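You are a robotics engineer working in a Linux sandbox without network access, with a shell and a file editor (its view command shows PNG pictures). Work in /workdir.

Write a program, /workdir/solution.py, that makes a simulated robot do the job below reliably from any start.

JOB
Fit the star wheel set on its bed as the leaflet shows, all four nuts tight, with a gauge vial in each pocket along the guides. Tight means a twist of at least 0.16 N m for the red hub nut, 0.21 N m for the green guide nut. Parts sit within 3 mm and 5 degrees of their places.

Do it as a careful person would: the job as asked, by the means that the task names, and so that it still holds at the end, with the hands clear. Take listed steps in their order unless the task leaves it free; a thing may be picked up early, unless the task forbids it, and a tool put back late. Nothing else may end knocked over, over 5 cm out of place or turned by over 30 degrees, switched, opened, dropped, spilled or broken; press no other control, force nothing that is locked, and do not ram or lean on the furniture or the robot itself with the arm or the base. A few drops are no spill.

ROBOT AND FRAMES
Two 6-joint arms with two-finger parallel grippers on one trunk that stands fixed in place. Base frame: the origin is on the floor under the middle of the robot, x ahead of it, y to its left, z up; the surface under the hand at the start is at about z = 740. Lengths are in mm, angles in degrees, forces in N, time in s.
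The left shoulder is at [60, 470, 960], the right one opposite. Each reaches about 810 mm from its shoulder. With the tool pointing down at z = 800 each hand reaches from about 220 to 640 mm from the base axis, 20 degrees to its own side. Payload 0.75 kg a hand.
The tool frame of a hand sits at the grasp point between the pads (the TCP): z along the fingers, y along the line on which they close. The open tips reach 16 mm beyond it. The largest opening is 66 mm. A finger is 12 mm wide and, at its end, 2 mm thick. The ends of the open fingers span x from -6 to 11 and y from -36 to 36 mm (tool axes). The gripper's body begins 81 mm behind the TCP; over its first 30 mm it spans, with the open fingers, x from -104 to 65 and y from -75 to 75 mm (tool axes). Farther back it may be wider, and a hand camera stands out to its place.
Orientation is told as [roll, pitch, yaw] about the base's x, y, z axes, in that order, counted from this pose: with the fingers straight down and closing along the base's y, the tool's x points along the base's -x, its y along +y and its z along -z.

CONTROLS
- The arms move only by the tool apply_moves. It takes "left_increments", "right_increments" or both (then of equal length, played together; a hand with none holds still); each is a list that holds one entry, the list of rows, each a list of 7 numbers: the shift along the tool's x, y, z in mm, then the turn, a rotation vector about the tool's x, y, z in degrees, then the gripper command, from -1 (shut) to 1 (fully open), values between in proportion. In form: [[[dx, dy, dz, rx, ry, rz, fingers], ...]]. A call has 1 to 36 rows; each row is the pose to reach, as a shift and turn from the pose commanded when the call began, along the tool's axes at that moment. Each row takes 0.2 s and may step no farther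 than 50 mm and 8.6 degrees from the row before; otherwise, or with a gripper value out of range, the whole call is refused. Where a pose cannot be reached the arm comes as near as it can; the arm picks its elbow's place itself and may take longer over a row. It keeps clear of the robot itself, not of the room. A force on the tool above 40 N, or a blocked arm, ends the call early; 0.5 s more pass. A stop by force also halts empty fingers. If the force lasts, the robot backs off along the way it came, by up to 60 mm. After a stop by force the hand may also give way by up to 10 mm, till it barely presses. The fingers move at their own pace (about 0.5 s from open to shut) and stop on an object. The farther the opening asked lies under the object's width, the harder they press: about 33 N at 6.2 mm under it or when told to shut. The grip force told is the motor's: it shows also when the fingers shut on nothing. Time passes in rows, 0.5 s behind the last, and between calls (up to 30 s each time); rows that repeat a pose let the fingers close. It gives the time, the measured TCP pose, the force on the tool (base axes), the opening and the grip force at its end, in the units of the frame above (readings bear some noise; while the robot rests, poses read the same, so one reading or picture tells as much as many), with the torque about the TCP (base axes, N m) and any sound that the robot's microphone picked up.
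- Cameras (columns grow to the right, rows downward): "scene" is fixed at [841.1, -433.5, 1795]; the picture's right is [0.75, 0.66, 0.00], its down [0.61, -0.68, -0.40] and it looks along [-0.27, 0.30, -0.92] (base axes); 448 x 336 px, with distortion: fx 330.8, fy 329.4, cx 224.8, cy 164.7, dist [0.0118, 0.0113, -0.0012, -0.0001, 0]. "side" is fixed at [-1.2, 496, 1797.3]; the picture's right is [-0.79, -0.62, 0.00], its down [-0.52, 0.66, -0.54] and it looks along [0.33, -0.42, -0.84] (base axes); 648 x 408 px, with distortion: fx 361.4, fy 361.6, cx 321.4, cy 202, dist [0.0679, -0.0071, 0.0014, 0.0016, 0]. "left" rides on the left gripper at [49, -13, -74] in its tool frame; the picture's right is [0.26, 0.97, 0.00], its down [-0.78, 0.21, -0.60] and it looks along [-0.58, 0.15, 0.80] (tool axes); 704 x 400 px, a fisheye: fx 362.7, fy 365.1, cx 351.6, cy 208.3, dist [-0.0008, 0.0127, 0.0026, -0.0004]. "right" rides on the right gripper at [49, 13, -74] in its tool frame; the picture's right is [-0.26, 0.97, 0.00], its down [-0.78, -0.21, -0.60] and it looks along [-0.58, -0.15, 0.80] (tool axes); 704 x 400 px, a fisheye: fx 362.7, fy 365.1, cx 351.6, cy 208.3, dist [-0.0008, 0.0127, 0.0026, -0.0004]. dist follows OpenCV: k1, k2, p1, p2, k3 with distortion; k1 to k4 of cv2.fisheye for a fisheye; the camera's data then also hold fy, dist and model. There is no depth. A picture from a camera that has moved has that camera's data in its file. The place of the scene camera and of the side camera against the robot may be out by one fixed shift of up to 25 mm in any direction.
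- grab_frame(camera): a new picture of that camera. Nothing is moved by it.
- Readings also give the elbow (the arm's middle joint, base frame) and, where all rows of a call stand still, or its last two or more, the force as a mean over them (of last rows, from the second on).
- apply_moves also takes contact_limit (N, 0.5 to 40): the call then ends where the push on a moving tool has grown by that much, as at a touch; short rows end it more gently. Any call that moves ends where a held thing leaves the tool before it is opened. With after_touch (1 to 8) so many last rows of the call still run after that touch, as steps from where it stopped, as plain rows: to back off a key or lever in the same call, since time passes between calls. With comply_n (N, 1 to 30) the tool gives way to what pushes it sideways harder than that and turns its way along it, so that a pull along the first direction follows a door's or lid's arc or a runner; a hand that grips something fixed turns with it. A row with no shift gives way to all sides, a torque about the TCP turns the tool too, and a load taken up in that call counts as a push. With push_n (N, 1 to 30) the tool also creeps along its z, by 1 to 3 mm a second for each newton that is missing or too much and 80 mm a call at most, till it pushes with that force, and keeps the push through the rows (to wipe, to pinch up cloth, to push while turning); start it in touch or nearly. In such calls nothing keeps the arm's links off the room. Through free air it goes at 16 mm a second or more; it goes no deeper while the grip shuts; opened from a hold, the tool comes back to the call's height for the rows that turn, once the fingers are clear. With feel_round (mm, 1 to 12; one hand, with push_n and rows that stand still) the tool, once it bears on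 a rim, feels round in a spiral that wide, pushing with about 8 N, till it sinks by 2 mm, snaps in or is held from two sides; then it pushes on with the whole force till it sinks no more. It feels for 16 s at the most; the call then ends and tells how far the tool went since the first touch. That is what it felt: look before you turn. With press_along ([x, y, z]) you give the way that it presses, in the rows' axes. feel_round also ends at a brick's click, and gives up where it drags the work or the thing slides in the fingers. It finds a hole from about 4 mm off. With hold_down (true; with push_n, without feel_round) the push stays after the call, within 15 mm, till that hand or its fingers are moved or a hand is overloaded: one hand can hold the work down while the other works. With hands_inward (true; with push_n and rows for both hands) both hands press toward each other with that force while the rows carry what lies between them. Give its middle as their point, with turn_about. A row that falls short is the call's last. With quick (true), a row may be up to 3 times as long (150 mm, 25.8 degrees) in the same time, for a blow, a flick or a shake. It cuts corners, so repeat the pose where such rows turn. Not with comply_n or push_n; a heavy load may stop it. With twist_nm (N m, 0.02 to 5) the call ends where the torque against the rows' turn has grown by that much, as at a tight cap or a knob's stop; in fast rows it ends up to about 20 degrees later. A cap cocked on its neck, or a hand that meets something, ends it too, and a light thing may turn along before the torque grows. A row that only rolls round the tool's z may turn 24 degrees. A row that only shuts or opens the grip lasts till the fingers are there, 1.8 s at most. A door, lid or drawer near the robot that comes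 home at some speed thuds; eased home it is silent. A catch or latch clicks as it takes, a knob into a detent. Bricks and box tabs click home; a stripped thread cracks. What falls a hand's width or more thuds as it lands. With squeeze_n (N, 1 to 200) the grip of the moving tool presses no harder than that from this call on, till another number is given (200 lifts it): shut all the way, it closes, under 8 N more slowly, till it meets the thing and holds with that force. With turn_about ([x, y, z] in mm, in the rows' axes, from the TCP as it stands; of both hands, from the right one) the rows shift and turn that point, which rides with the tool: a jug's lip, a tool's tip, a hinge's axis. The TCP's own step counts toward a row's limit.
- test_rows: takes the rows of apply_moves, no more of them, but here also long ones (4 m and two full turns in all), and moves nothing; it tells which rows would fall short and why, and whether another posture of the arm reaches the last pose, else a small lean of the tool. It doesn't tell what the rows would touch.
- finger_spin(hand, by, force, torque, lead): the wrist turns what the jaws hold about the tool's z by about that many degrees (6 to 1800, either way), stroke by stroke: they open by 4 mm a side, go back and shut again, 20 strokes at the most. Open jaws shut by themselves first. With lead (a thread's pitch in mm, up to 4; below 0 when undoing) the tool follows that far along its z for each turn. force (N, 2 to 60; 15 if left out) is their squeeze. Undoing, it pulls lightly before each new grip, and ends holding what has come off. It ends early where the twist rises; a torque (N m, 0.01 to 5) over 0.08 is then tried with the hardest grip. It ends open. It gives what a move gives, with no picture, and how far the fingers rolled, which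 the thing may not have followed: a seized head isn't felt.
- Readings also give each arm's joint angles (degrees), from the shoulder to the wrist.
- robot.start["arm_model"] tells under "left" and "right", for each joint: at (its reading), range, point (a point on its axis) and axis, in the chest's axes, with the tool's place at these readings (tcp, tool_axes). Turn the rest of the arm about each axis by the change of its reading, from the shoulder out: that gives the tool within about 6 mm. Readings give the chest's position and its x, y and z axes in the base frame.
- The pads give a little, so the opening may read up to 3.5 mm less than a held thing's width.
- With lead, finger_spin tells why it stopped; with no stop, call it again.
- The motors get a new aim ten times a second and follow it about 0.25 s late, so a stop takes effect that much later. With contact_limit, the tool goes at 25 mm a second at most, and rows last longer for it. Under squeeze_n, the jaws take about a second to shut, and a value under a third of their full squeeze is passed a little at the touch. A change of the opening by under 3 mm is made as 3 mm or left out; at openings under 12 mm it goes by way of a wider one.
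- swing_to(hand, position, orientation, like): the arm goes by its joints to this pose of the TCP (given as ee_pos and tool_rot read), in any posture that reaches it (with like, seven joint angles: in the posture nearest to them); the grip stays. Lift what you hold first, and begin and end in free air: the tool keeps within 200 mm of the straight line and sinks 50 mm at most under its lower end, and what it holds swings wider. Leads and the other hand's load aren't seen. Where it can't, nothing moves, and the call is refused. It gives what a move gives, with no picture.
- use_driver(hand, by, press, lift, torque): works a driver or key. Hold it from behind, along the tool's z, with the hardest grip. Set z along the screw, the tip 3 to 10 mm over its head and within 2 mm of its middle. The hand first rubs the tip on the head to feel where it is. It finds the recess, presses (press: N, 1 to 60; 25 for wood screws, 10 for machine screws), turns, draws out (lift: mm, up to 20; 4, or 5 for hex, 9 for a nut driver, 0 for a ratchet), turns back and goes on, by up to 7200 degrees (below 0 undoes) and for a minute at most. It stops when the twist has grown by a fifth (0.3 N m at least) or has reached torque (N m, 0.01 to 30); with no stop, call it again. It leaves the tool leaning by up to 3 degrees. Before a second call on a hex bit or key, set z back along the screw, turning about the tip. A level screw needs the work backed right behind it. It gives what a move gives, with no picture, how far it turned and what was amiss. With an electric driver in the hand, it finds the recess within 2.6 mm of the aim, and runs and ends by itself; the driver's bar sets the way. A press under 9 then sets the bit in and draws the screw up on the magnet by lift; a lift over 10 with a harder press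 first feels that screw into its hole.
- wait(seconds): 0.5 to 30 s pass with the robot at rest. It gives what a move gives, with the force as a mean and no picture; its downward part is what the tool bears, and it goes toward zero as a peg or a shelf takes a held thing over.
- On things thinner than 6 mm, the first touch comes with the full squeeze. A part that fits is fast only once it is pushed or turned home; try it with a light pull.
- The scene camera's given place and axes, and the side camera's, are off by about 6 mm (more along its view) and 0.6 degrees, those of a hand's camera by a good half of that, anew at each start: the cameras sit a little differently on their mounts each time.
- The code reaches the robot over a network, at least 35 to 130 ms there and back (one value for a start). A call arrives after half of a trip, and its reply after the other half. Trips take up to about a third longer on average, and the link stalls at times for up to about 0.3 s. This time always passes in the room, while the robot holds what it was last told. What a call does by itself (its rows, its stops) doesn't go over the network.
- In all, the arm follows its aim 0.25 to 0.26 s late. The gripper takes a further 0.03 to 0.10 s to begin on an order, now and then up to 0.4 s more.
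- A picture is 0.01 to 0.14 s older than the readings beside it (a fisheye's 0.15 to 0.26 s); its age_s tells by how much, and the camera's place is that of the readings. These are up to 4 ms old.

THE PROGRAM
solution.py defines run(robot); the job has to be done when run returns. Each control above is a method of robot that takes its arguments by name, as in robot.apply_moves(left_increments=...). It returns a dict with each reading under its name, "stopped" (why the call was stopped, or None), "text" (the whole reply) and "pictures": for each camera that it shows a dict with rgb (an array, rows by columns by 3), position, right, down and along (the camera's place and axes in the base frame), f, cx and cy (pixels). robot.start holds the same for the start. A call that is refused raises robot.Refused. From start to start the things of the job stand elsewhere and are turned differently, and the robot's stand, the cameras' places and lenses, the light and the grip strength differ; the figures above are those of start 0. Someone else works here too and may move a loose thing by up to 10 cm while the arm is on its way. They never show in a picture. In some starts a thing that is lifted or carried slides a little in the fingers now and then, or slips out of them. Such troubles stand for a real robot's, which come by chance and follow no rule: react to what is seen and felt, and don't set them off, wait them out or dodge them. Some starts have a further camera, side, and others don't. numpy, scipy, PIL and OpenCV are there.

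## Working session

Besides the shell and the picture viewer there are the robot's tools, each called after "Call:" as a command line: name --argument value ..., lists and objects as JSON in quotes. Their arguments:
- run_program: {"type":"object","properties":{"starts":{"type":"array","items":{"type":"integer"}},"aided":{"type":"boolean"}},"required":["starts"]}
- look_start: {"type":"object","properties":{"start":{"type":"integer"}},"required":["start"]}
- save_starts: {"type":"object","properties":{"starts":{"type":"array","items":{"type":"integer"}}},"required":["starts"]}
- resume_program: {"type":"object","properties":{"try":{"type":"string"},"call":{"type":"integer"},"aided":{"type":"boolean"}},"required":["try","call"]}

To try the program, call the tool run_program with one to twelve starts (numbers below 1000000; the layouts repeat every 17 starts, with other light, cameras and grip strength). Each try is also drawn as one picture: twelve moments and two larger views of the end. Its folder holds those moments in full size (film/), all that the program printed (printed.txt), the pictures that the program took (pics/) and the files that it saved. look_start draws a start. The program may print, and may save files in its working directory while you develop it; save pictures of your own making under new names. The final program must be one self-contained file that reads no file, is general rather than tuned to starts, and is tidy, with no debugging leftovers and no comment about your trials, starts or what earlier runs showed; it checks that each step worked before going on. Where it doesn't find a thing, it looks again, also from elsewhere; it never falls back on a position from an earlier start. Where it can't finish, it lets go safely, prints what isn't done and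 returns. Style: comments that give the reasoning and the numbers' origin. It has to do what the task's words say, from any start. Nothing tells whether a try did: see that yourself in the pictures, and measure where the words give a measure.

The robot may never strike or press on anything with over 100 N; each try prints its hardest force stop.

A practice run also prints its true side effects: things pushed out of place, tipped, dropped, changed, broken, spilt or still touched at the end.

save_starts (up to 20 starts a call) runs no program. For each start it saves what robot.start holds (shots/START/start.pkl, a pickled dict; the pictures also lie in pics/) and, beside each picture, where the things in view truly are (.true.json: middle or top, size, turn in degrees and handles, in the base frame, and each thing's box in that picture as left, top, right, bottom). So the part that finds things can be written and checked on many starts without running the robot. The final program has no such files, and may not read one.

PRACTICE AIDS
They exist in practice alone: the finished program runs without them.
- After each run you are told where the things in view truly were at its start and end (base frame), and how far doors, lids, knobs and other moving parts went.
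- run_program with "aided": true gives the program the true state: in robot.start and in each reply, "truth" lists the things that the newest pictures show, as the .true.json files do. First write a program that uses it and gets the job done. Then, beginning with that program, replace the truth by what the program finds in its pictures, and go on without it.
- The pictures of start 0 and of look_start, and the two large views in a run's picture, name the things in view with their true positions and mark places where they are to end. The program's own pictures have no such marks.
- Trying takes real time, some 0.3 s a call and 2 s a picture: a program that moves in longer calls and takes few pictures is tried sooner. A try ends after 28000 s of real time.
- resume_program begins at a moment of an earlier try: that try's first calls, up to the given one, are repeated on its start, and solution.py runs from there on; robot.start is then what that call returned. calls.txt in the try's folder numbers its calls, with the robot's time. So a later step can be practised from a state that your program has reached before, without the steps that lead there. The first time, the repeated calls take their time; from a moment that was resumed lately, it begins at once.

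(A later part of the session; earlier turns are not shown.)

```bash
cd /workdir && ls -lt dev | head -70; ls runs | sed 's/_start/ /' | awk '{a[$1]=a[$1]" "$2} END{for(k in a)print k,a[k]}' | sort; ls /workdir /workdir/old
```

```text
total 9100
-rw-r--r-- 1 agent agent    8575 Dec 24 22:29 spy.py
-rw-r--r-- 1 agent agent    2393 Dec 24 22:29 f1.py
-rw-r--r-- 1 agent agent     559 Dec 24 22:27 y7.py
-rw-r--r-- 1 agent agent       5 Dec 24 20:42 p.py
-rw-r--r-- 1 agent agent     598 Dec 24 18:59 f3.py
-rw-r--r-- 1 agent agent     275 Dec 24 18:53 ck.py
-rw-r--r-- 1 agent agent    1538 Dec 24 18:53 f2.py
-rw-r--r-- 1 agent agent     353 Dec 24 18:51 f0.py
-rw-r--r-- 1 agent agent    1435 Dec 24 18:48 y6.py
-rw-r--r-- 1 agent agent     691 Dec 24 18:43 u7.py
-rw-r--r-- 1 agent agent     465 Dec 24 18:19 u6.py
-rw-r--r-- 1 agent agent    2337 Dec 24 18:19 y1.py
-rw-r--r-- 1 agent agent    1246 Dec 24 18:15 y5.py
-rw-r--r-- 1 agent agent    1939 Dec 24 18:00 y4.py
-rw-r--r-- 1 agent agent    3020 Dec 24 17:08 y3.py
-rw-r--r-- 1 agent agent    1538 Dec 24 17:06 m6.py
-rw-r--r-- 1 agent agent    1057 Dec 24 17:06 t1.py
-rw-r--r-- 1 agent agent    3436 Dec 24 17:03 h.py
-rw-r--r-- 1 agent agent     796 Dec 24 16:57 u5.py
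-rw-r--r-- 1 agent agent    2008 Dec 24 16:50 u4.py
-rw-r--r-- 1 agent agent    3130 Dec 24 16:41 lib.py
-rw-r--r-- 1 agent agent      82 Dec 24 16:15 y2.py
-rw-r--r-- 1 agent agent     933 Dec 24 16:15 m4.py
-rw-r--r-- 1 agent agent     907 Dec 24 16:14 m5.py
-rw-r--r-- 1 agent agent    2309 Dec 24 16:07 z1.py
-rw-r--r-- 1 agent agent    1682 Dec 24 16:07 x0.py
-rw-r--r-- 1 agent agent    1237 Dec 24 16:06 m3.py
-rw-r--r-- 1 agent agent    1075 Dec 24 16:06 m2.py
-rw-r--r-- 1 agent agent 9019182 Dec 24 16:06 bedviews.pkl
-rw-r--r-- 1 agent agent    1018 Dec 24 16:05 m1.py
-rw-r--r-- 1 agent agent     636 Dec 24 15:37 x9.py
-rw-r--r-- 1 agent agent    1031 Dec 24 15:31 x8.py
-rw-r--r-- 1 agent agent     390 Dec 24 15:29 u3.py
-rw-r--r-- 1 agent agent     942 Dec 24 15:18 x7.py
-rw-r--r-- 1 agent agent     628 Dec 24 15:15 u2.py
-rw-r--r-- 1 agent agent     813 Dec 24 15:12 x6.py
-rw-r--r-- 1 agent agent     814 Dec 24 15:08 x5.py
-rw-r--r-- 1 agent agent    1052 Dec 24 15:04 x4.py
-rw-r--r-- 1 agent agent     988 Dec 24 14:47 x3.py
-rw-r--r-- 1 agent agent    1431 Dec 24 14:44 x2.py
-rw-r--r-- 1 agent agent    1180 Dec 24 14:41 x1.py
-rw-r--r-- 1 agent agent    1002 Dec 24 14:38 u1.py
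-rw-r--r-- 1 agent agent     791 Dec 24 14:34 t9.py
-rw-r--r-- 1 agent agent    2584 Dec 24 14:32 t8.py
-rw-r--r-- 1 agent agent    1459 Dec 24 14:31 t7.py
-rw-r--r-- 1 agent agent    2876 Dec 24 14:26 beds.pkl
-rw-r--r-- 1 agent agent    1339 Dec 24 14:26 t6.py
-rw-r--r-- 1 agent agent    1740 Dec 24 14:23 e5.py
-rw-r--r-- 1 agent agent    1597 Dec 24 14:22 t5.py
-rw-r--r-- 1 agent agent   39839 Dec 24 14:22 bedfits.pkl
-rw-r--r-- 1 agent agent    1531 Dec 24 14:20 t4.py
-rw-r--r-- 1 agent agent    1129 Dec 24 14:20 mounts.pkl
-rw-r--r-- 1 agent agent     749 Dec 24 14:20 t3.py
-rw-r--r-- 1 agent agent    4283 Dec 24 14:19 t2.py
-rw-r--r-- 1 agent agent    1774 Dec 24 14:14 e4.py
-rw-r--r-- 1 agent agent    3821 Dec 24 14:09 t.py
-rw-r--r-- 1 agent agent    1700 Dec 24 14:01 e3.py
-rw-r--r-- 1 agent agent     768 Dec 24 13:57 e2.py
-rw-r--r-- 1 agent agent    2436 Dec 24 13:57 base1.py
-rw-r--r-- 1 agent agent    1953 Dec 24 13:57 kin.py
-rw-r--r-- 1 agent agent    2535 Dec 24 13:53 base0.py
-rw-r--r-- 1 agent agent    1126 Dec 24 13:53 e1.py
002  1
003  0
004  0
005  0
006  0
007  0
008  0
009  1 2 3
010  1
012  0
013  0
014  0
015  0
016  0
017  0
018  0
019  1
020  17 18 19 21 23 24 25 26 27 28
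021  0 1
022  0
023  0
024  0 1 2 3
025  3
026  3
027  0 1 2 3
028  0
029  0 1 2 3 4 7
030  0 2 4 7
031  0 2 4
032  2 4 7
033  2 4 7
034  4
035  4
036  0 3 4 7
037  100 12 2 5 8 9
038  7
039  34 37 4 44 45 48 50 7
040  7
041  52 53 55 56 57 59 60 63 64 66
042  52 55 57 60 64 66
044  103 105 106 107 108 111 112 114 115 116 117 118
/workdir:
dev
old
pics
runs
shots
solution.py
src
start0
tools
view

/workdir/old:
src1
src_029
src_031
src_036
src_039
src_041
src_only_043.py
```

```bash
cd /workdir && awk '/^TIGHT n/{c++} c==4||c==6||c==8' runs/044_start111/out.txt | grep "TIGHT\|EMB\|shut\|end \[" | cut -c1-130; cat shots/56/*scene*.true.json 2>/dev/null | head -c 1500; ls shots/56 shots/56/pics
```

```text
TIGHT n772 green nut left stance (9, 36) [-32.3 47.6 67.8 -1.4 26.7 -2.5] (796.0, 81.0)
  EMB [9.8 0.0 -0.7] a-9 ph2 y81 w34.6 f2 q47.9,-15,27
     shut [10.2 0.1 -1.0] a-9 ph2 y81 w25.3 f-1 q47.8,-16,26
     end [10.5 0.3 0.9] a-24 ph5 y69 w25.6 f3 q47.9,-64,25
  EMB [9.7 -0.1 1.2] a-9 ph-10 y69 w34.6 f-5 q47.4,-15,26
     shut [10.3 -0.5 1.0] a-9 ph-10 y69 w26.2 f-7 q47.5,-16,26
     end [10.1 0.2 1.6] a-24 ph4 y68 w25.6 f1 q47.6,-63,25
  EMB [9.7 0.5 1.0] a-9 ph-11 y68 w34.6 f-5 q47.4,-15,26
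     shut [10.5 -0.3 1.1] a-9 ph-10 y69 w26.2 f-6 q47.5,-15,26
     end [11.6 -0.1 2.2] a-24 ph4 y68 w25.3 f3 q47.8,-62,25
  TIGHTENED t1322 green nut short of stop -20
TIGHT n921 green nut right stance (9, 36) [37.6 57.9 47.7 -3.0 39.1 1.3] (796.0, -89.0)
  EMB [8.7 -1.0 -1.2] a-10 ph4 y-89 w34.6 f-9 q58.0,-15,39
     shut [8.4 0.3 -1.1] a-10 ph4 y-89 w25.6 f-8 q58.0,-15,39
     end [8.4 0.5 0.9] a-29 ph8 y-104 w26.2 f7 q58.0,-64,36
  EMB [8.3 -0.1 0.3] a-10 ph-11 y-104 w34.2 f-9 q57.8,-15,39
     shut [8.3 0.1 0.2] a-10 ph-11 y-104 w26.9 f-7 q58.0,-15,39
     end [8.2 0.5 1.4] a-30 ph6 y-106 w26.2 f4 q58.1,-63,37
  EMB [8.4 0.6 -0.2] a20 ph17 y-106 w34.2 f-7 q57.9,22,38
     shut [9.0 -0.0 0.0] a20 ph17 y-106 w28.2 f-6 q58.2,23,39
     end [10.0 0.0 -1.6] a-6 ph-18 y-106 w27.5 f6 q58.3,-10,39
  TIGHTENED t1661 green nut short of stop -25
TIGHT n1079 red nut left stance (9, 42) [-38.3 55.5 52.5 -1.4 28.1 -2.4] (809.0, -6.0)
  EMB [6.9 0.6 -2.3] a20 ph12 y-6 w48.3 f-6 q55.3,40,27
     shut [7.9 0.6 -0.6] a20 ph12 y-6 w40.3 f-2 q55.4,40,27
     end [7.6 0.4 -3.0] a-5 ph28 y-15 w42.2 f3 q55.5,-11,28
  EMB [8.4 0.6 0.7] a17 ph6 y-15 w48.3 f-6 q55.2,32,27
     shut [8.9 0.6 1.5] a17 ph6 y-15 w38.4 f-5 q55.3,31,28
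     end [8.6 0.0 -0.9] a-8 ph-29 y-15 w42.6 f-3 q55.5,-16,28
  EMB [9.8 0.6 1.4] a16 ph7 y-15 w48.3 f-7 q55.5,29,28
     shut [9.9 0.6 1.3] a16 ph7 y-15 w38.4 f-7 q55.5,29,28
     end [11.1 0.1 -0.6] a-9 ph-28 y-15 w42.2 f7 q55.8,-19,27
  TIGHTENED t2025 red nut short of stop 0
shots/56:
pics
start.pkl

shots/56/pics:
000_left.json
000_left.png
000_left.true.json
000_right.json
000_right.png
000_right.true.json
000_scene.json
000_scene.png
000_scene.true.json
000_side.json
000_side.png
000_side.true.json
```

```bash
cd /workdir && grep -l -i "torque\|finger_spin" dev/*.py | xargs ls -lt; for r in 012 013 014 015 016 017 018 019 022 023 025 026 028 034 035 038; do for d in runs/${r}_*; do echo $d $(wc -l < $d/out.txt 2>/dev/null) $(grep -c -i "torq\|tq\|Nm" $d/out.txt 2>/dev/null) $(ls -ld --time-style=+%H:%M $d | awk '{print $6}'); done; done
```

```text
-rw-r--r-- 1 agent agent 8575 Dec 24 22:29 dev/spy.py
-rw-r--r-- 1 agent agent 3020 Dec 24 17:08 dev/y3.py
-rw-r--r-- 1 agent agent 3130 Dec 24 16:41 dev/lib.py
-rw-r--r-- 1 agent agent 1682 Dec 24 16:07 dev/x0.py
-rw-r--r-- 1 agent agent  813 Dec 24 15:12 dev/x6.py
-rw-r--r-- 1 agent agent 1052 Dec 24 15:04 dev/x4.py
-rw-r--r-- 1 agent agent 2436 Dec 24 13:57 dev/base1.py
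-rw-r--r-- 1 agent agent 2535 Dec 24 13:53 dev/base0.py
runs/012_start0 69 28 14:43
runs/013_start0 46 14 14:46
runs/014_start0 82 52 14:55
runs/015_start0 22 12 15:01
runs/016_start0 46 16 15:04
runs/017_start0 78 53 15:07
runs/018_start0 17 0 15:11
runs/019_start1 0 0 15:15
runs/022_start0 133 2 15:36
runs/023_start0 30 0 15:38
runs/025_start3 27 2 15:49
runs/026_start3 23 0 15:50
runs/028_start0 93 2 16:13
runs/034_start4 28 0 18:14
runs/035_start4 19 0 18:17
runs/038_start7 97 0 19:11
```

```bash
cd /workdir && cat dev/x4.py; cut -c1-200 runs/012_start0/out.txt | head -70
```

```text
@guarded
def run(robot):
    W,(i,a)=restore(robot); L,R=W.arms; t=W.things[i]; L.take(robot.start)
    g=lambda az_:tool_for(PAD,moved(t.pose(),(0,0,17)),az_,35)
    for sq,step in ((12,10),(16,6),(20,6),(25,6),(200,6),(200,6)):
        L.follow(line(L,g(a)@pose((0,0,-25)))); go(L,g(a))
        L.set_grip(0,squeeze_n=sq); say('squeeze',sq,W.robot.last['left_gripper_force'],L.opening)
        path=[L.reading_for(g(x)) for x in np.arange(a-step,a-61,-step)]
        for x,c in zip(np.arange(a-step,a-61,-step),list(L._commands(path))):
            if L.play([c]): break
            say('  %.0f'%(x-a),'az %.1f'%(bearing(L.tool.pose()[:3,1])-90-a),'tq',L.torque,'f',L.force,'w',L.opening,W.robot.last['left_gripper_force'],'z %.1f'%L.tool.pose()[2,3],'lag',(L.command-L.read),tnear(W,t)[2])
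        L.set_grip(42); say(tnear(W,t)); go(L,L.tool.pose()@pose((0,0,-25)))
        t.doubt((.1,.1,.7,.1,.1,12)); see(W,L,[W.bed,t],'k'); say(tnear(W,t),yaw_of(t.pose())); a+=wrap(tnear(W,t)[2]-a,60)
        a0=az(L,t.pose()[:3,3]); a=a0+30+wrap(a-a0-30,60)
fingers True
fingers True
  see 5 bed bed:True 0.77 n784 chi11.1 [-4.38  2.43  3.13 -4.86  3.54  3.8 ]
  see 8 bed bed:True 0.75 n839 chi1.2 [ 1.66 -0.68  2.04 -0.36 -0.26 -0.05]
  see 11 bed bed:True 0.76 n820 chi1.7 [ 0.75 -0.6   1.47 -0.1  -0.13  0.03]
  see 14 bed bed:True 0.80 n949 chi1.1 [-0.62 -0.59  0.43 -0.1   0.05 -0.17]
[-1.52  0.31 -0.14  5.9   0.06  0.33]
  see 18 bed bed:True 0.75 n846 chi3.2 [ 2.06  3.94  7.72  0.16 -1.81  2.93]
  see 21 bed bed:True 0.75 n810 chi2.4 [-1.87  0.9  -2.   -0.    0.3   0.47]
  see 24 bed bed:True 0.74 n849 chi2.8 [ 1.87 -0.14 -0.03 -0.15 -0.1  -0.35]
  see 27 bed bed:True 0.71 n981 chi3.2 [ 0.28 -1.11  0.94 -0.1  -0.01 -0.09]
[ 0.25  0.26 -0.8  -1.51  2.12  4.22]
checkpoint cal 29
hover      n=33 t=42 q [-1.02 36.04 99.69 -7.72 24.07  1.98] lag [-0.17 -0.48  0.11  0.49 -0.36 -0.46] tcp [562.63 439.77 763.05] f [ 0.5 -0.1  1.8] tq [ 0.02  0.14 -0.03] w 0.0
z3         n=35 t=44 q [-1.04 36.32 99.71 -7.74 23.77  2.08] lag [-0.15 -0.36  0.1   0.45 -0.45 -0.54] tcp [562.51 439.59 760.87] f [0.2 0.3 1.9] tq [ 0.02  0.11 -0.05] w 0.0
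     tip [559.95 439.72 743.65]
z1         n=37 t=46 q [-1.02 36.56 99.78 -7.83 23.4   2.19] lag [-0.17 -0.33  0.03  0.52 -0.33 -0.64] tcp [562.39 439.68 758.85] f [0.6 0.4 1.5] tq [ 0.03  0.13 -0.02] w 0.0
     tip [559.85 439.81 741.63]
z-1        n=39 t=48 q [-1.05 36.92 99.29 -7.51 23.26  1.79] lag [-0.14 -0.42 -0.33  0.19 -0.45 -0.23] tcp [565.03 439.77 758.19] f [-2.7  0.4  1.3] tq [ 0.01  0.11 -0.02] w 0.0
     tip [562.57 439.91 740.96]
z-3        n=41 t=50 q [-1.16 37.14 99.63 -6.82 22.56  1.19] lag [-0.04 -0.36  0.1  -0.5   0.    0.37] tcp [564.1  439.89 755.48] f [ 1.2 -0.1  5.7] tq [-0.03  0.14  0.01] w 0.0
     tip [561.68 440.11 738.24]
z-6        n=43 t=52 q [-1.16 37.16 99.66 -6.83 22.44  1.25] lag [ 0.23  0.03  0.07 -0.85  0.12  0.75] tcp [564.2  439.86 755.28] f [-1.5  0.5 11.1] tq [ 0.04  0.18 -0.05] w 0.0
     tip [561.8  440.09 738.04]
z-10       n=45 t=54 q [-0.93 37.21 99.59 -8.27 22.48  2.73] lag [-0.    0.53 -0.75  0.56 -0.79 -0.69] tcp [564.44 439.94 755.13] f [-14.5   0.5  15.1] tq [ 0.02  0.28 -0.01] w 0.0
     tip [562.03 440.03 737.89]
z-15       n=47 t=55 q [-0.93 37.25 99.6  -8.31 22.36  2.8 ] lag [-0.28  1.2  -0.85  0.88 -1.29 -1.12] tcp [564.63 439.9  754.94] f [-22.6   1.5  23.9] tq [0.03 0.51 0.01] w 0.0
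     tip [562.25 440.   737.7 ]
  STOP 48 stopped in row 1 (left hand): the force on the tool passed its limit at 41 N (the readings are from after the stop); the commanded pose is now the measured one
z-20       n=49 t=58 q [-1.29 37.2  99.5  -8.29 22.28  2.62] lag [ 0.08  1.95 -0.85  0.82 -1.81 -0.9 ] tcp [565.61 436.73 755.91] f [-2.4 -1.9  1.3] tq [ 0.04 -0.11 -0.04] w 0.0
     tip [563.29 436.82 738.66]
  STOP 51 stopped in row 1 (left hand): the force on the tool passed its limit at 45 N (the readings are from after the stop); the commanded pose is now the measured one
z-25       n=52 t=61 q [-1.35 37.21 99.64 -7.89 21.59  1.9 ] lag [ 0.41  2.65 -1.11  0.38 -1.72 -0.13] tcp [566.77 436.69 755.95] f [ 5.7 -0.4 -0.6] tq [0.01 0.06 0.  ] w 0.0
     tip [564.61 436.77 738.68]
  STOP 54 stopped in row 1 (left hand): the force on the tool passed its limit at 50 N (the readings are from after the stop); the commanded pose is now the measured one
z-30       n=55 t=65 q [-1.32 37.18 99.72 -8.13 21.38  2.28] lag [ 0.37  3.4  -1.31  0.57 -2.09 -0.52] tcp [567.05 436.7  756.13] f [ 7.4 -0.6  0.4] tq [ 0.03  0.06 -0.03] w 0.0
     tip [564.94 436.77 738.86]
z-20       n=58 t=67 q [-1.34 37.39 99.63 -7.93 21.11  2.08] lag [ 0.4   1.76 -0.98  0.46 -0.64 -0.36] tcp [567.77 436.81 755.05] f [-21.2  -1.3  25.5] tq [-0.05  0.23  0.08] w 0.0
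     tip [565.7  436.9  737.77]
z-10       n=60 t=69 q [-1.36 37.39 99.28 -7.65 21.97  1.67] lag [ 0.42  0.36 -0.44  0.26  0.19 -0.03] tcp [567.48 436.9  755.67] f [-5.  -3.5  7. ] tq [-0.02 -0.11 -0.02] w 0.0
     tip [565.27 437.   738.4 ]
z0         n=62 t=71 q [ -0.83  36.28 100.08  -7.92  23.19   2.29] lag [-0.1  -2.31 -0.32  0.61  0.22 -0.66] tcp [562.01 441.31 760.17] f [ 4.1 -0.5 -2.7] tq [ 0.03 -0.1   0.03] w 0.0
     tip [559.52 441.42 742.94]
z10        n=64 t=73 q [-0.95 34.92 99.75 -7.34 24.77  1.87] lag [-0.23 -2.29 -0.72  0.1  -0.07 -0.38] tcp [563.72 440.72 771.79] f [-0.3  0.5 -3. ] tq [-0.02 -0.11  0.01] w 0.0
     tip [561.27 440.9  754.56]
z20        n=66 t=75 q [-0.98 33.79 99.58 -7.13 26.18  1.47] lag [-0.19 -2.49 -0.56 -0.11 -0.16 -0.05] tcp [563.86 440.61 780.79] f [ 0.5  0.7 -2.6] tq [-0.01 -0.14  0.03] w 0.0
     tip [561.37 440.78 763.56]
lean80     n=68 t=79 q [  3.36  41.88 110.57  -4.64 -52.71  -1.61] lag [ 0.18 -0.28  0.14 -0.   -0.51  0.23] tcp [640.49 479.19 841.45] f [1.2 0.9 2.2] tq [-0.02  0.14 -0.01] w 0.0
z80        n=70 t=81 q [  3.36  45.31 109.23  -5.19 -54.83  -0.72] lag [ 0.16 -0.3  -0.53  0.17 -0.6  -0.2 ] tcp [641.14 480.85 821.7 ] f [-3.2 -0.2  3. ] tq [ 0.    0.12 -0.04] w 0.0
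     err [ 1.14  0.85  1.7   0.25 -0.09  0.23]
z70        n=72 t=83 q [  3.37  47.06 108.5   -4.98 -55.91  -0.99] lag [ 0.15 -0.34 -0.48  0.27 -0.54 -0.3 ] tcp [641.34 480.38 811.74] f [-2.4 -0.1  2.3] tq [0.   0.15 0.  ] w 0.0
     err [ 1.34  0.38  1.74  0.06 -0.16  0.09]
z62        n=74 t=85 q [  3.42  48.47 107.92  -4.83 -56.72  -1.11] lag [ 0.1  -0.36 -0.5   0.11 -0.52 -0.18] tcp [641.21 480.47 803.51] f [-1.6 -0.4  2.6] tq [ 0.    0.12 -0.03] w 0.0
     err [ 1.21  0.47  1.51 -0.01 -0.14  0.01]
z58        n=76 t=87 q [  3.18  49.17 107.55  -5.21 -57.01  -1.11] lag [ 0.05 -0.37 -0.45  0.5  -0.6  -0.18] tcp [641.5  479.14 799.44] f [-2.7  1.5  2.9] tq [-0.02  0.14 -0.02] w 0.0
     err [ 1.5  -0.86  1.44 -0.17 -0.11  0.12]
z55        n=78 t=89 q [  3.31  49.72 107.46  -4.99 -57.54  -1.12] lag [ 0.19 -0.4  -0.36  0.24 -0.36 -0.17] tcp [640.7  479.77 796.1 ] f [-2.7 -0.2  2.5] tq [-0.02  0.17  0.05] w 0.0
     err [ 0.7  -0.23  1.1  -0.1  -0.16  0.05]
z52        n=80 t=91 q [  3.32  50.12 107.21  -4.98 -57.69  -1.12] lag [ 0.17 -0.28 -0.6   0.24 -0.48 -0.17] tcp [640.98 479.95 793.92] f [-3.2 -0.5  3. ] tq [-0.04  0.16  0.03] w 0.0
     err [ 0.98 -0.05  1.92 -0.09 -0.16  0.06]
z49        n=82 t=93 q [  3.33  50.65 106.9   -4.92 -57.91  -1.14] lag [ 0.16 -0.28 -0.54  0.17 -0.53 -0.15] tcp [641.25 479.82 790.99] f [-3.7  0.1  3.9] tq [0.   0.16 0.05] w 0.0
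     err [ 1.25 -0.18  1.99 -0.1  -0.17  0.  ]
z46        n=84 t=95 q [  3.42  51.15 106.67  -4.81 -58.21  -1.23] lag [ 0.07 -0.25 -0.57  0.06 -0.49 -0.06] tcp [641.24 480.38 788.3 ] f [-2.7 -0.2  2.9] tq [ 0.02  0.09 -0.02] w 0.0
     err [ 1.24  0.38  2.3  -0.14 -0.21 -0.  ]
z43        n=86 t=96 q [  3.3   51.55 106.44  -4.78 -58.71  -0.94] lag [-0.08 -0.13 -0.61  0.03 -0.26  0.11] tcp [641.56 479.08 787.09] f [-3.1  0.4  4.3] tq [-0.01  0.25 -0.05] w 0.0
     err [ 1.56 -0.92  4.09  0.16 -0.52 -0.2 ]
z40        n=88 t=98 q [  3.37  51.79 106.08  -4.5  -58.99  -1.13] lag [ 0.11  0.15 -0.52 -0.24 -0.23  0.3 ] tcp [642.92 479.09 787.53] f [-7.  -1.5 10.1] tq [-0.15  1.05  0.  ] w 0.0
     err [ 2.92 -0.91  7.53  0.07 -0.92 -0.35]
up         n=92 t=100 q [  3.61  41.9  110.37  -4.53 -52.81  -0.99] lag [-0.07 -2.7   0.34 -0.36  0.06  0.16] tcp [641.48 481.43 842.76] f [ 2.6 -0.2 -4. ] tq [-0.01 -0.1   0.04] w 0.0
```

```bash
cd /workdir && cat dev/x6.py dev/x7.py; cut -c1-200 runs/017_start0/out.txt | head -80; cat runs/018_start0/out.txt | cut -c1-200
```

```text
@guarded
def run(robot):
    W=World(Proxy(robot)); L,R=W.arms; D=[]
    R.swing(R.reading_for(tool_for((0,0,0),(330,-440,980),0,10)))
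    mid=(L.LAG_UP+L.LAG_DOWN)/2
    def log(tag): D.append((tag,L.command.copy(),L.read.copy(),L.force,L.torque,L.robot.t))
    for p,lean,da in (((612,118,880),28,0),((612,30,880),42,12)):
        q0=L.reading_for(tool_for((0,0,0),p,az(L,p)+da,lean))
        for j in range(6):
            e=np.eye(6)[j]; h=(L.LAG_UP-L.LAG_DOWN)[j]/2
            L.swing(q0-3); L.swing(q0); L.play([L.read+mid]); c=L.command.copy(); log('start')
            for sg in (1,-1):
                for k in range(10): c=c+sg*e*max(h*.4,.1); L.play([c]); log(f'ramp{j}')
            for k in range(6): c=c+e*1.5*(1 if k<3 else -1.6); L.play([c]); log(f'big{j}')
    pickle.dump(D,open('d.pkl','wb'))
def margin(W,L,z,sh,lean=None):
    from scipy.optimize import least_squares
    far=moved(W.bed.pose(),POSTS[0]+(0,0,z)); a=az(L,far); off=L.joints.offsets
    def T(x): return L.tool_at(np.array([x[0],sh,x[1],-off[3],x[2],-off[5]]))
    def res(x):
        t=T(x); d=about(2,-a)@(moved(t,(-1.7,0,15.3))-far); ln=math.degrees(math.acos(-t[2,2]))
        return [d[1],d[2],ln-lean if lean else x[2]+off[4]]
    x=least_squares(res,[a,35,5]).x
    return round(float((about(2,-a)@(moved(T(x),(-1.7,0,15.3))-far))[0]),1)
@guarded
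def run(robot):
    W=begin(robot,sides=(0,)); L,R=W.arms; c=W.bed.pose()[:3,3]; far=moved(W.bed.pose(),POSTS[0])
    for z,back,lean in ((130,110,45),(105,70,52),(95,30,58)):
        a=az(L,far); L.swing(L.reading_for(tool_for((0,0,15),far+(0,0,z)-back*heading(a),a,lean))); see(W,L,[W.bed],'far')
    print('RES',[margin(W,L,70,70.4,l) for l in (None,62,58,55)],margin(W,L,70,71.7),np.round(L.joints.offsets,1))
squeeze 12 19.9 0.0
  -10 az -9.9 tq [ 0.07 -0.02  0.03] f [10.4 -7.   4.7] w 0.0 20.1 z 838.6 lag [-0.03 -2.15  1.5  -0.24 -0.68 -0.02] 3.0
  -20 az -19.9 tq [ 0.11 -0.02  0.04] f [ 8.7 -5.6  4.3] w 0.0 20.0 z 838.4 lag [ 0.05 -1.88  0.96 -0.34 -0.69  0.11] 3.0
  -30 az -29.9 tq [0.11 0.   0.  ] f [ 7.2 -4.6  4.8] w 0.0 19.8 z 838.3 lag [ 0.08 -1.88  0.96 -0.29 -0.76  0.14] 3.0
  -40 az -40.1 tq [ 0.07 -0.03  0.01] f [ 5.8 -4.4  4.4] w 0.0 19.6 z 838.3 lag [ 0.04 -1.58  0.21 -0.42  0.15  0.34] 3.0
  -50 az -50.3 tq [ 0.08  0.04 -0.03] f [ 7.  -4.7  4.7] w 0.0 19.9 z 838.2 lag [ 0.11 -1.73  0.63 -0.22 -0.47 -0.12] 3.0
  -60 az -60.0 tq [ 0.03 -0.04  0.02] f [ 4.9 -3.2  1.7] w 0.0 19.7 z 838.3 lag [ 0.21 -1.56  0.21 -0.45  0.04  0.39] 3.0
([614.0, 117.0, 809.0], [796.0, 822.0], 1.0, 0)
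  see 244 k bed:True 0.75 n819 chi0.8 [ 0.13  0.05 -0.04 -0.1   0.09 -0.  ] | green nut:True 0.78 n314 chi5.7 [ -0.19   0.14   0.11  -0.01  -0.06 -26.16]
([614.0, 117.0, 809.0], [796.0, 822.0], 1.0, 0) -88.04107563376776
squeeze 16 16.4 25.0
  -6 az -6.0 tq [0.16 0.12 0.1 ] f [ 8.9 -6.7 -1.1] w 25.0 16.3 z 822.1 lag [ 0.05 -2.81  0.07  0.03 -0.39 -0.01] -5.0
  -12 az -11.9 tq [0.21 0.03 0.1 ] f [ 7.6 -4.9 -1.8] w 25.0 16.4 z 822.0 lag [ 0.07 -2.84  0.11 -0.08 -0.46  0.19] -11.0
  -18 az -17.5 tq [0.18 0.14 0.18] f [ 8.9 -5.8 -1.6] w 25.0 16.0 z 822.0 lag [ 0.14 -2.86  0.08 -0.64 -0.39  1.04] -16.0
  -24 az -23.7 tq [0.21 0.04 0.26] f [ 9.6 -7.  -3.3] w 25.0 16.6 z 822.1 lag [ 0.08 -2.78 -0.05 -0.19 -0.24  0.57] -22.0
  -30 az -29.2 tq [0.2  0.08 0.29] f [ 7.7 -5.8 -2.6] w 25.0 16.6 z 821.8 lag [ 0.12 -2.77 -0.21 -0.38  0.08  1.28] -27.0
  -36 az -35.0 tq [-0.04 -0.17  0.32] f [ 5.9 -3.5 -8. ] w 25.0 16.9 z 822.2 lag [ 0.2  -2.66 -0.33 -0.67  0.04  1.65] -32.0
  -42 az -41.3 tq [ 0.   -0.2   0.45] f [-8.   3.2  1.3] w 26.1 16.7 z 821.9 lag [ 0.01 -0.26 -1.06  0.33  0.05  0.69] -33.0
  -48 az -47.2 tq [-0.01 -0.13  0.39] f [-6.9  2.7  0.5] w 27.2 17.8 z 822.1 lag [ 0.04 -0.27 -1.03  0.14  0.09  0.92] -33.0
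  -54 az -53.4 tq [-0.02 -0.14  0.34] f [-7.1  2.6  0.7] w 28.2 16.3 z 822.1 lag [ 0.02 -0.39 -0.8   0.12 -0.07  0.77] -33.0
  -60 az -59.2 tq [ 0.03 -0.19  0.38] f [-6.3  2.6  1.2] w 28.6 16.1 z 822.0 lag [ 0.14 -0.43 -0.73 -0.28  0.08  1.27] -33.0
([614.0, 117.0, 809.0], [796.0, 822.0], -33.0, 0)
  see 263 k bed:True 0.75 n656 chi3.3 [-0.28  0.58  0.84 -0.    0.02  0.15] | green nut:True 0.76 n322 chi4.4 [ 0.05  0.17 -0.35 -0.03 -0.07 23.86]
([614.0, 117.0, 809.0], [796.0, 822.0], -33.0, 0) -64.1626547698413
squeeze 20 18.5 25.0
  -6 az -4.6 tq [0.14 0.1  0.51] f [ 5.2 -5.5  0.4] w 25.6 19.9 z 821.1 lag [ 0.05 -2.31 -1.07 -0.07 -0.38  1.82] -33.0
  -12 az -10.9 tq [0.2  0.02 0.53] f [10.8 -8.1 -0.2] w 26.7 20.9 z 826.1 lag [-0.16 -1.95 -0.91 -0.08  0.45  1.65] -33.0
  -18 az -16.6 tq [0.16 0.03 0.55] f [11.3 -8.5  0. ] w 27.5 19.9 z 826.2 lag [-0.12 -2.45  0.05 -0.16 -0.13  1.69] -33.0
  -24 az -23.2 tq [ 0.01 -0.13  0.29] f [ 14.7 -10.    1.4] w 28.5 19.8 z 826.5 lag [-0.16 -2.42 -0.07 -0.39  0.3   1.33] -33.0
  -30 az -29.4 tq [0.16 0.07 0.24] f [10.1 -7.1  0.2] w 28.8 21.4 z 826.3 lag [-0.03 -2.38 -0.15 -0.34  0.12  1.05] -33.0
  -36 az -35.1 tq [0.16 0.08 0.28] f [ 7.1 -5.4  0.4] w 28.6 20.8 z 825.9 lag [ 0.04 -2.6   0.41 -0.   -0.75  0.89] -33.0
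  -42 az -41.5 tq [0.13 0.06 0.14] f [ 6.  -5.9  0.2] w 28.3 19.3 z 825.8 lag [ 0.14 -2.47  0.06 -0.45 -0.48  0.88] -33.0
  -48 az -47.9 tq [0.17 0.12 0.07] f [ 6.6 -3.6 -0.3] w 27.2 18.6 z 825.6 lag [ 0.14 -2.46 -0.01 -0.44 -0.39  0.5 ] -33.0
  -54 az -54.1 tq [ 0.11  0.15 -0.04] f [ 5.8 -3.9  0.1] w 26.1 17.8 z 825.6 lag [ 0.1  -2.52  0.14 -0.19 -0.53  0.06] -33.0
  -60 az -59.9 tq [0.18 0.11 0.14] f [ 8.3 -5.4  0.7] w 25.0 17.6 z 825.2 lag [ 0.14 -2.4  -0.35 -0.23  0.32  0.29] -33.0
([614.0, 117.0, 809.0], [796.0, 822.0], -33.0, 0)
  see 282 k bed:True 0.77 n848 chi0.4 [ 0.29 -0.03  0.07 -0.08  0.02  0.05] | green nut:True 0.83 n299 chi0.3 [-0.1   0.06  0.09 -0.   -0.05  0.88]
([614.0, 117.0, 809.0], [796.0, 822.0], -33.0, 0) -63.28725865925159
squeeze 25 22.5 24.6
  -6 az -4.4 tq [0.18 0.14 0.52] f [-1.2 -2.   6.1] w 25.1 24.2 z 831.6 lag [ 0.1  -2.52  1.37  0.2  -2.08  0.93] -33.0
  -12 az -10.4 tq [0.2  0.22 0.59] f [ 0.7 -2.1  5.5] w 25.8 26.5 z 832.2 lag [-0.01 -1.89  0.14  0.07 -0.91  1.58] -33.0
  -18 az -16.3 tq [0.22 0.13 0.64] f [ 3.4 -3.8  4.2] w 26.9 28.9 z 832.3 lag [-0.03 -1.94  0.11 -0.4  -0.62  2.  ] -33.0
  -24 az -22.6 tq [0.18 0.06 0.51] f [ 8.9 -5.7  2.1] w 27.5 31.5 z 832.4 lag [-0.19 -2.1   0.46 -0.04 -0.6   1.32] -33.0
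  -30 az -28.6 tq [0.11 0.03 0.56] f [12.6 -8.1  0.3] w 27.4 30.8 z 832.6 lag [-0.14 -2.26  0.67 -0.54 -0.4   1.77] -33.0
  -36 az -35.4 tq [ 0.22 -0.18  0.32] f [ 19.3 -10.6  -1.7] w 25.6 25.1 z 833.1 lag [-0.12 -2.37  0.74 -0.92  0.23  1.28] -33.0
  -42 az -41.6 tq [-0.1  -0.15  0.18] f [ 20.8 -10.8  -0.7] w 22.9 23.9 z 835.4 lag [-0.21 -2.17  0.68 -0.36  0.63  0.84] -33.0
  STOP 294 stopped in row 1 (left hand): the held thing left the tool; the commanded pose is now the measured one
([614.0, 117.0, 809.0], [796.0, 822.0], -33.0, 0)
  see 300 k bed:True 0.80 n689 chi1.5 [-0.07  0.49  0.21  0.01  0.12  0.15] | green nut:True 0.76 n336 chi0.4 [ 0.07 -0.1  -0.02  0.06  0.01  0.09]
([614.0, 117.0, 809.0], [796.0, 822.0], -33.0, 0) -63.201842074177605
squeeze 200 32.7 24.6
  -6 az -3.6 tq [0.28 0.23 0.95] f [-2.  -3.   1.8] w 25.3 32.8 z 816.9 lag [ 0.13 -3.24  0.27  0.63 -1.77  2.1 ] -33.0
  -12 az -9.8 tq [0.11 0.11 0.77] f [ 5.3 -5.7  0.8] w 26.6 33.5 z 825.1 lag [ 0.07 -2.47  0.02  0.05 -0.68  2.47] -33.0
  -18 az -16.0 tq [0.1  0.11 0.69] f [ 9.1 -6.7  0.3] w 27.5 33.4 z 825.1 lag [-0.08 -2.48  0.    0.12 -0.33  2.28] -33.0
  -24 az -22.3 tq [0.1  0.09 0.65] f [11.9 -9.6  0.4] w 28.2 32.8 z 825.3 lag [-0.13 -2.58  0.11 -0.12 -0.08  2.12] -33.0
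  -30 az -28.7 tq [0.16 0.09 0.43] f [ 8.  -4.7 -0.6] w 28.5 33.0 z 824.9 lag [ 0.05 -2.53 -0.03 -0.34 -0.23  1.77] -33.0
  -36 az -35.0 tq [0.23 0.06 0.32] f [ 6.9 -5.5  0.3] w 28.5 32.1 z 824.9 lag [ 0.04 -2.55 -0.01 -0.31 -0.15  1.49] -33.0
  -42 az -41.4 tq [0.14 0.09 0.22] f [ 6.  -3.8 -0.3] w 28.0 32.4 z 824.6 lag [ 0.06 -2.65  0.12 -0.25 -0.22  0.87] -33.0
  -48 az -47.5 tq [0.13 0.15 0.11] f [ 6.  -3.1  0.7] w 27.2 32.4 z 824.4 lag [ 0.16 -2.64  0.11 -0.56 -0.45  0.96] -33.0
  -54 az -53.9 tq [ 0.11  0.12 -0.08] f [ 5.6 -4.2  1.5] w 25.8 32.9 z 824.6 lag [ 0.15 -2.55 -0.13 -0.47  0.01  0.53] -33.0
  -60 az -59.5 tq [0.28 0.04 0.31] f [ 5.4 -3.7 -1.1] w 24.8 33.3 z 824.4 lag [ 0.14 -2.6  -0.06 -0.2   0.    0.75] -33.0
([614.0, 117.0, 809.0], [796.0, 822.0], -33.0, 0)
  see 319 k bed:True 0.76 n848 chi0.3 [ 0.26 -0.06 -0.11 -0.05 -0.   -0.01] | green nut:True 0.83 n302 chi0.2 [-0.07  0.06  0.04 -0.01 -0.01  0.06]
([614.0, 117.0, 809.0], [796.0, 822.0], -33.0, 0) -63.13890466156799
squeeze 200 26.0 0.0
  -6 az -5.9 tq [0.07 0.05 0.02] f [ 7.1 -5.9  2.3] w 0.0 26.1 z 828.1 lag [ 0.24 -2.36  0.19  0.06 -0.42  0.42] -33.0
  -12 az -12.1 tq [ 0.09 -0.01  0.06] f [ 7.8 -7.7  4.5] w 0.0 26.4 z 838.2 lag [ 0.33 -1.55  0.17 -0.76 -0.13  0.66] -33.0
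  -18 az -18.1 tq [0.05 0.01 0.05] f [ 7.4 -6.7  5.1] w 0.0 25.5 z 838.2 lag [ 0.2  -1.44  0.07 -0.29  0.06  0.47] -33.0
  -24 az -24.2 tq [ 0.07 -0.03  0.06] f [ 5.8 -5.2  5.1] w 0.0 26.1 z 838.0 lag [ 0.29 -1.42 -0.09 -0.61  0.13  0.64] -33.0
  -30 az -30.1 tq [0.08 0.03 0.06] f [ 6.3 -5.4  3.9] w 0.0 25.4 z 838.2 lag [ 0.32 -1.57  0.28 -0.55 -0.26  0.58] -33.0
  -36 az -36.0 tq [0.08 0.   0.02] f [ 6.4 -6.2  5. ] w 0.0 26.0 z 838.2 lag [ 0.26 -1.42 -0.09 -0.53  0.25  0.85] -33.0
  -42 az -42.1 tq [0.09 0.07 0.01] f [ 4.9 -4.3  4.8] w 0.0 25.7 z 838.1 lag [ 0.34 -1.58  0.3  -0.56 -0.23  0.6 ] -33.0
  -48 az -48.0 tq [0.07 0.05 0.01] f [ 6.6 -4.9  5.2] w 0.0 25.9 z 838.2 lag [ 0.43 -1.46 -0.05 -1.07  0.24  1.2 ] -33.0
  -54 az -54.3 tq [ 0.1   0.13 -0.01] f [ 4.4 -3.7  5.2] w 0.0 26.3 z 838.0 lag [ 0.35 -1.64  0.41 -0.27 -0.28  0.19] -33.0
  -60 az -59.9 tq [0.08 0.08 0.01] f [ 4.3 -3.6  4.5] w 0.0 25.7 z 837.9 lag [ 0.41 -1.53  0.07 -0.43  0.22  0.8 ] -33.0
([614.0, 117.0, 809.0], [796.0, 822.0], -33.0, 0)
  see 338 k bed:True 0.76 n830 chi0.7 [ 0.19  0.15 -0.16 -0.05  0.07  0.01] | green nut:True 0.81 n299 chi0.0 [-0.   -0.03 -0.06 -0.   -0.02 -0.06]
([614.0, 117.0, 809.0], [796.0, 822.0], -33.0, 0) -63.20204253079103
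(0, 1) [-1.4, 0.6, 63.1] [-0.9, 0.5, 61.3] [1.1, 0.4, 62.2] [-0.2, 0.4, 58.5] [-0.3, 0.3, 57.4] [0.2, 0.1, 54.6] [ 2.  -1.2  2.1]
(0, 1.6) [-0.8, 1.2, 64.1] [-1.1, 1.9, 62.8] [0.8, 1.5, 62.5] [0.0, 0.6, 57.9] [-0.5, 0.4, 56.5] [-4.   2.8  0.9]
(0, 2.2) [-0.1, 1.8, 64.4] [-0.2, 1.7, 61.1] [-0.2, 2.1, 60.4] [1.0, 2.1, 60.7] [1.5, 2.3, 60.6] [1.9, 2.0, 60.0] [ 1.  -0.8 10.6]
(0, 3) [-0.7, 2.3, 64.7] [0.3, 2.4, 62.8] [0.5, 2.1, 60.2] [0.6, 2.1, 60.2] [1.5, 1.6, 59.6] [1.2, 0.9, 58.3] [-8.6  3.8  2.9]
  see 126 chk bed:True 0.80 n602 chi0.5 [-0.09 -0.1   0.49 -0.05  0.01 -0.05] | green nut:True 0.74 n302 chi1.5 [-0.33  0.03 -0.04  0.05  1.05  0.15]
1.4255122405450995
(0, -2) [-0.0, -2.1, 65.1] [-0.9, -2.1, 60.8] [-0.8, -2.0, 60.7] [-0.1, -1.9, 59.4] [0.3, -1.0, 58.6] [0.5, -0.7, 58.3] [1.  0.4 4.7]
(1.2, 0) [0.8, -0.1, 64.1] [-0.5, -0.3, 56.8] [-0.5, -0.1, 58.2] [-0.7, -0.3, 58.4] [-0.0, -0.7, 56.3] [-6.   3.8  1.3]
(2, 0) [1.0, -0.1, 64.6] [1.1, -0.1, 62.4] [2.2, -0.1, 61.6] [2.8, 0.5, 61.6] [3.8, 0.2, 60.0] [3.6, 0.1, 60.2] [-7.2  5.6  2.8]
(3, 0) [2.8, 0.0, 63.8] [2.8, -0.2, 61.2] [2.9, -0.3, 61.2] [3.8, -0.8, 60.3] [4.4, -0.1, 59.9] [4.0, -0.0, 60.1] [-3.6  2.4  4.9]
  see 171 chk bed:True 0.77 n598 chi0.6 [-0.08 -0.05  0.43 -0.01 -0.   -0.09] | green nut:True 0.75 n303 chi1.8 [-0.44  0.03  0.08  0.05  1.12 -0.04]
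1.2158020038048516
(-1.2, 0) [-1.0, -1.7, 67.1] [-1.3, 0.2, 63.3] [-1.5, -1.2, 59.5] [-1.6, -0.9, 59.3] [0.0, -1.2, 58.6] [0.6, -0.3, 58.1] [ 1.7 -1.   1.4]
(-2, 0) [-3.4, -0.7, 62.1] [-2.0, 0.5, 61.5] [-1.8, 0.4, 61.3] [-1.9, 0.4, 61.0] [-0.7, -0.3, 57.2] [-0.7, -0.2, 56.2] [-4.4  3.5  1.3]
(-3, 0) [-3.8, -0.4, 63.4] [-2.2, -0.3, 62.5] [-2.2, 0.2, 60.1] [-1.9, -0.7, 59.8] [-1.1, -0.4, 59.2] [-0.7, -0.4, 55.5] [ 4.5 -3.3  1.9]
  see 206 chk bed:True 0.80 n601 chi0.2 [-0.07 -0.1   0.24 -0.06  0.02 -0.03] | green nut:True 0.74 n305 chi0.1 [-0.08  0.   -0.02 -0.01  0.18  0.04]
0.48446100586574276
```

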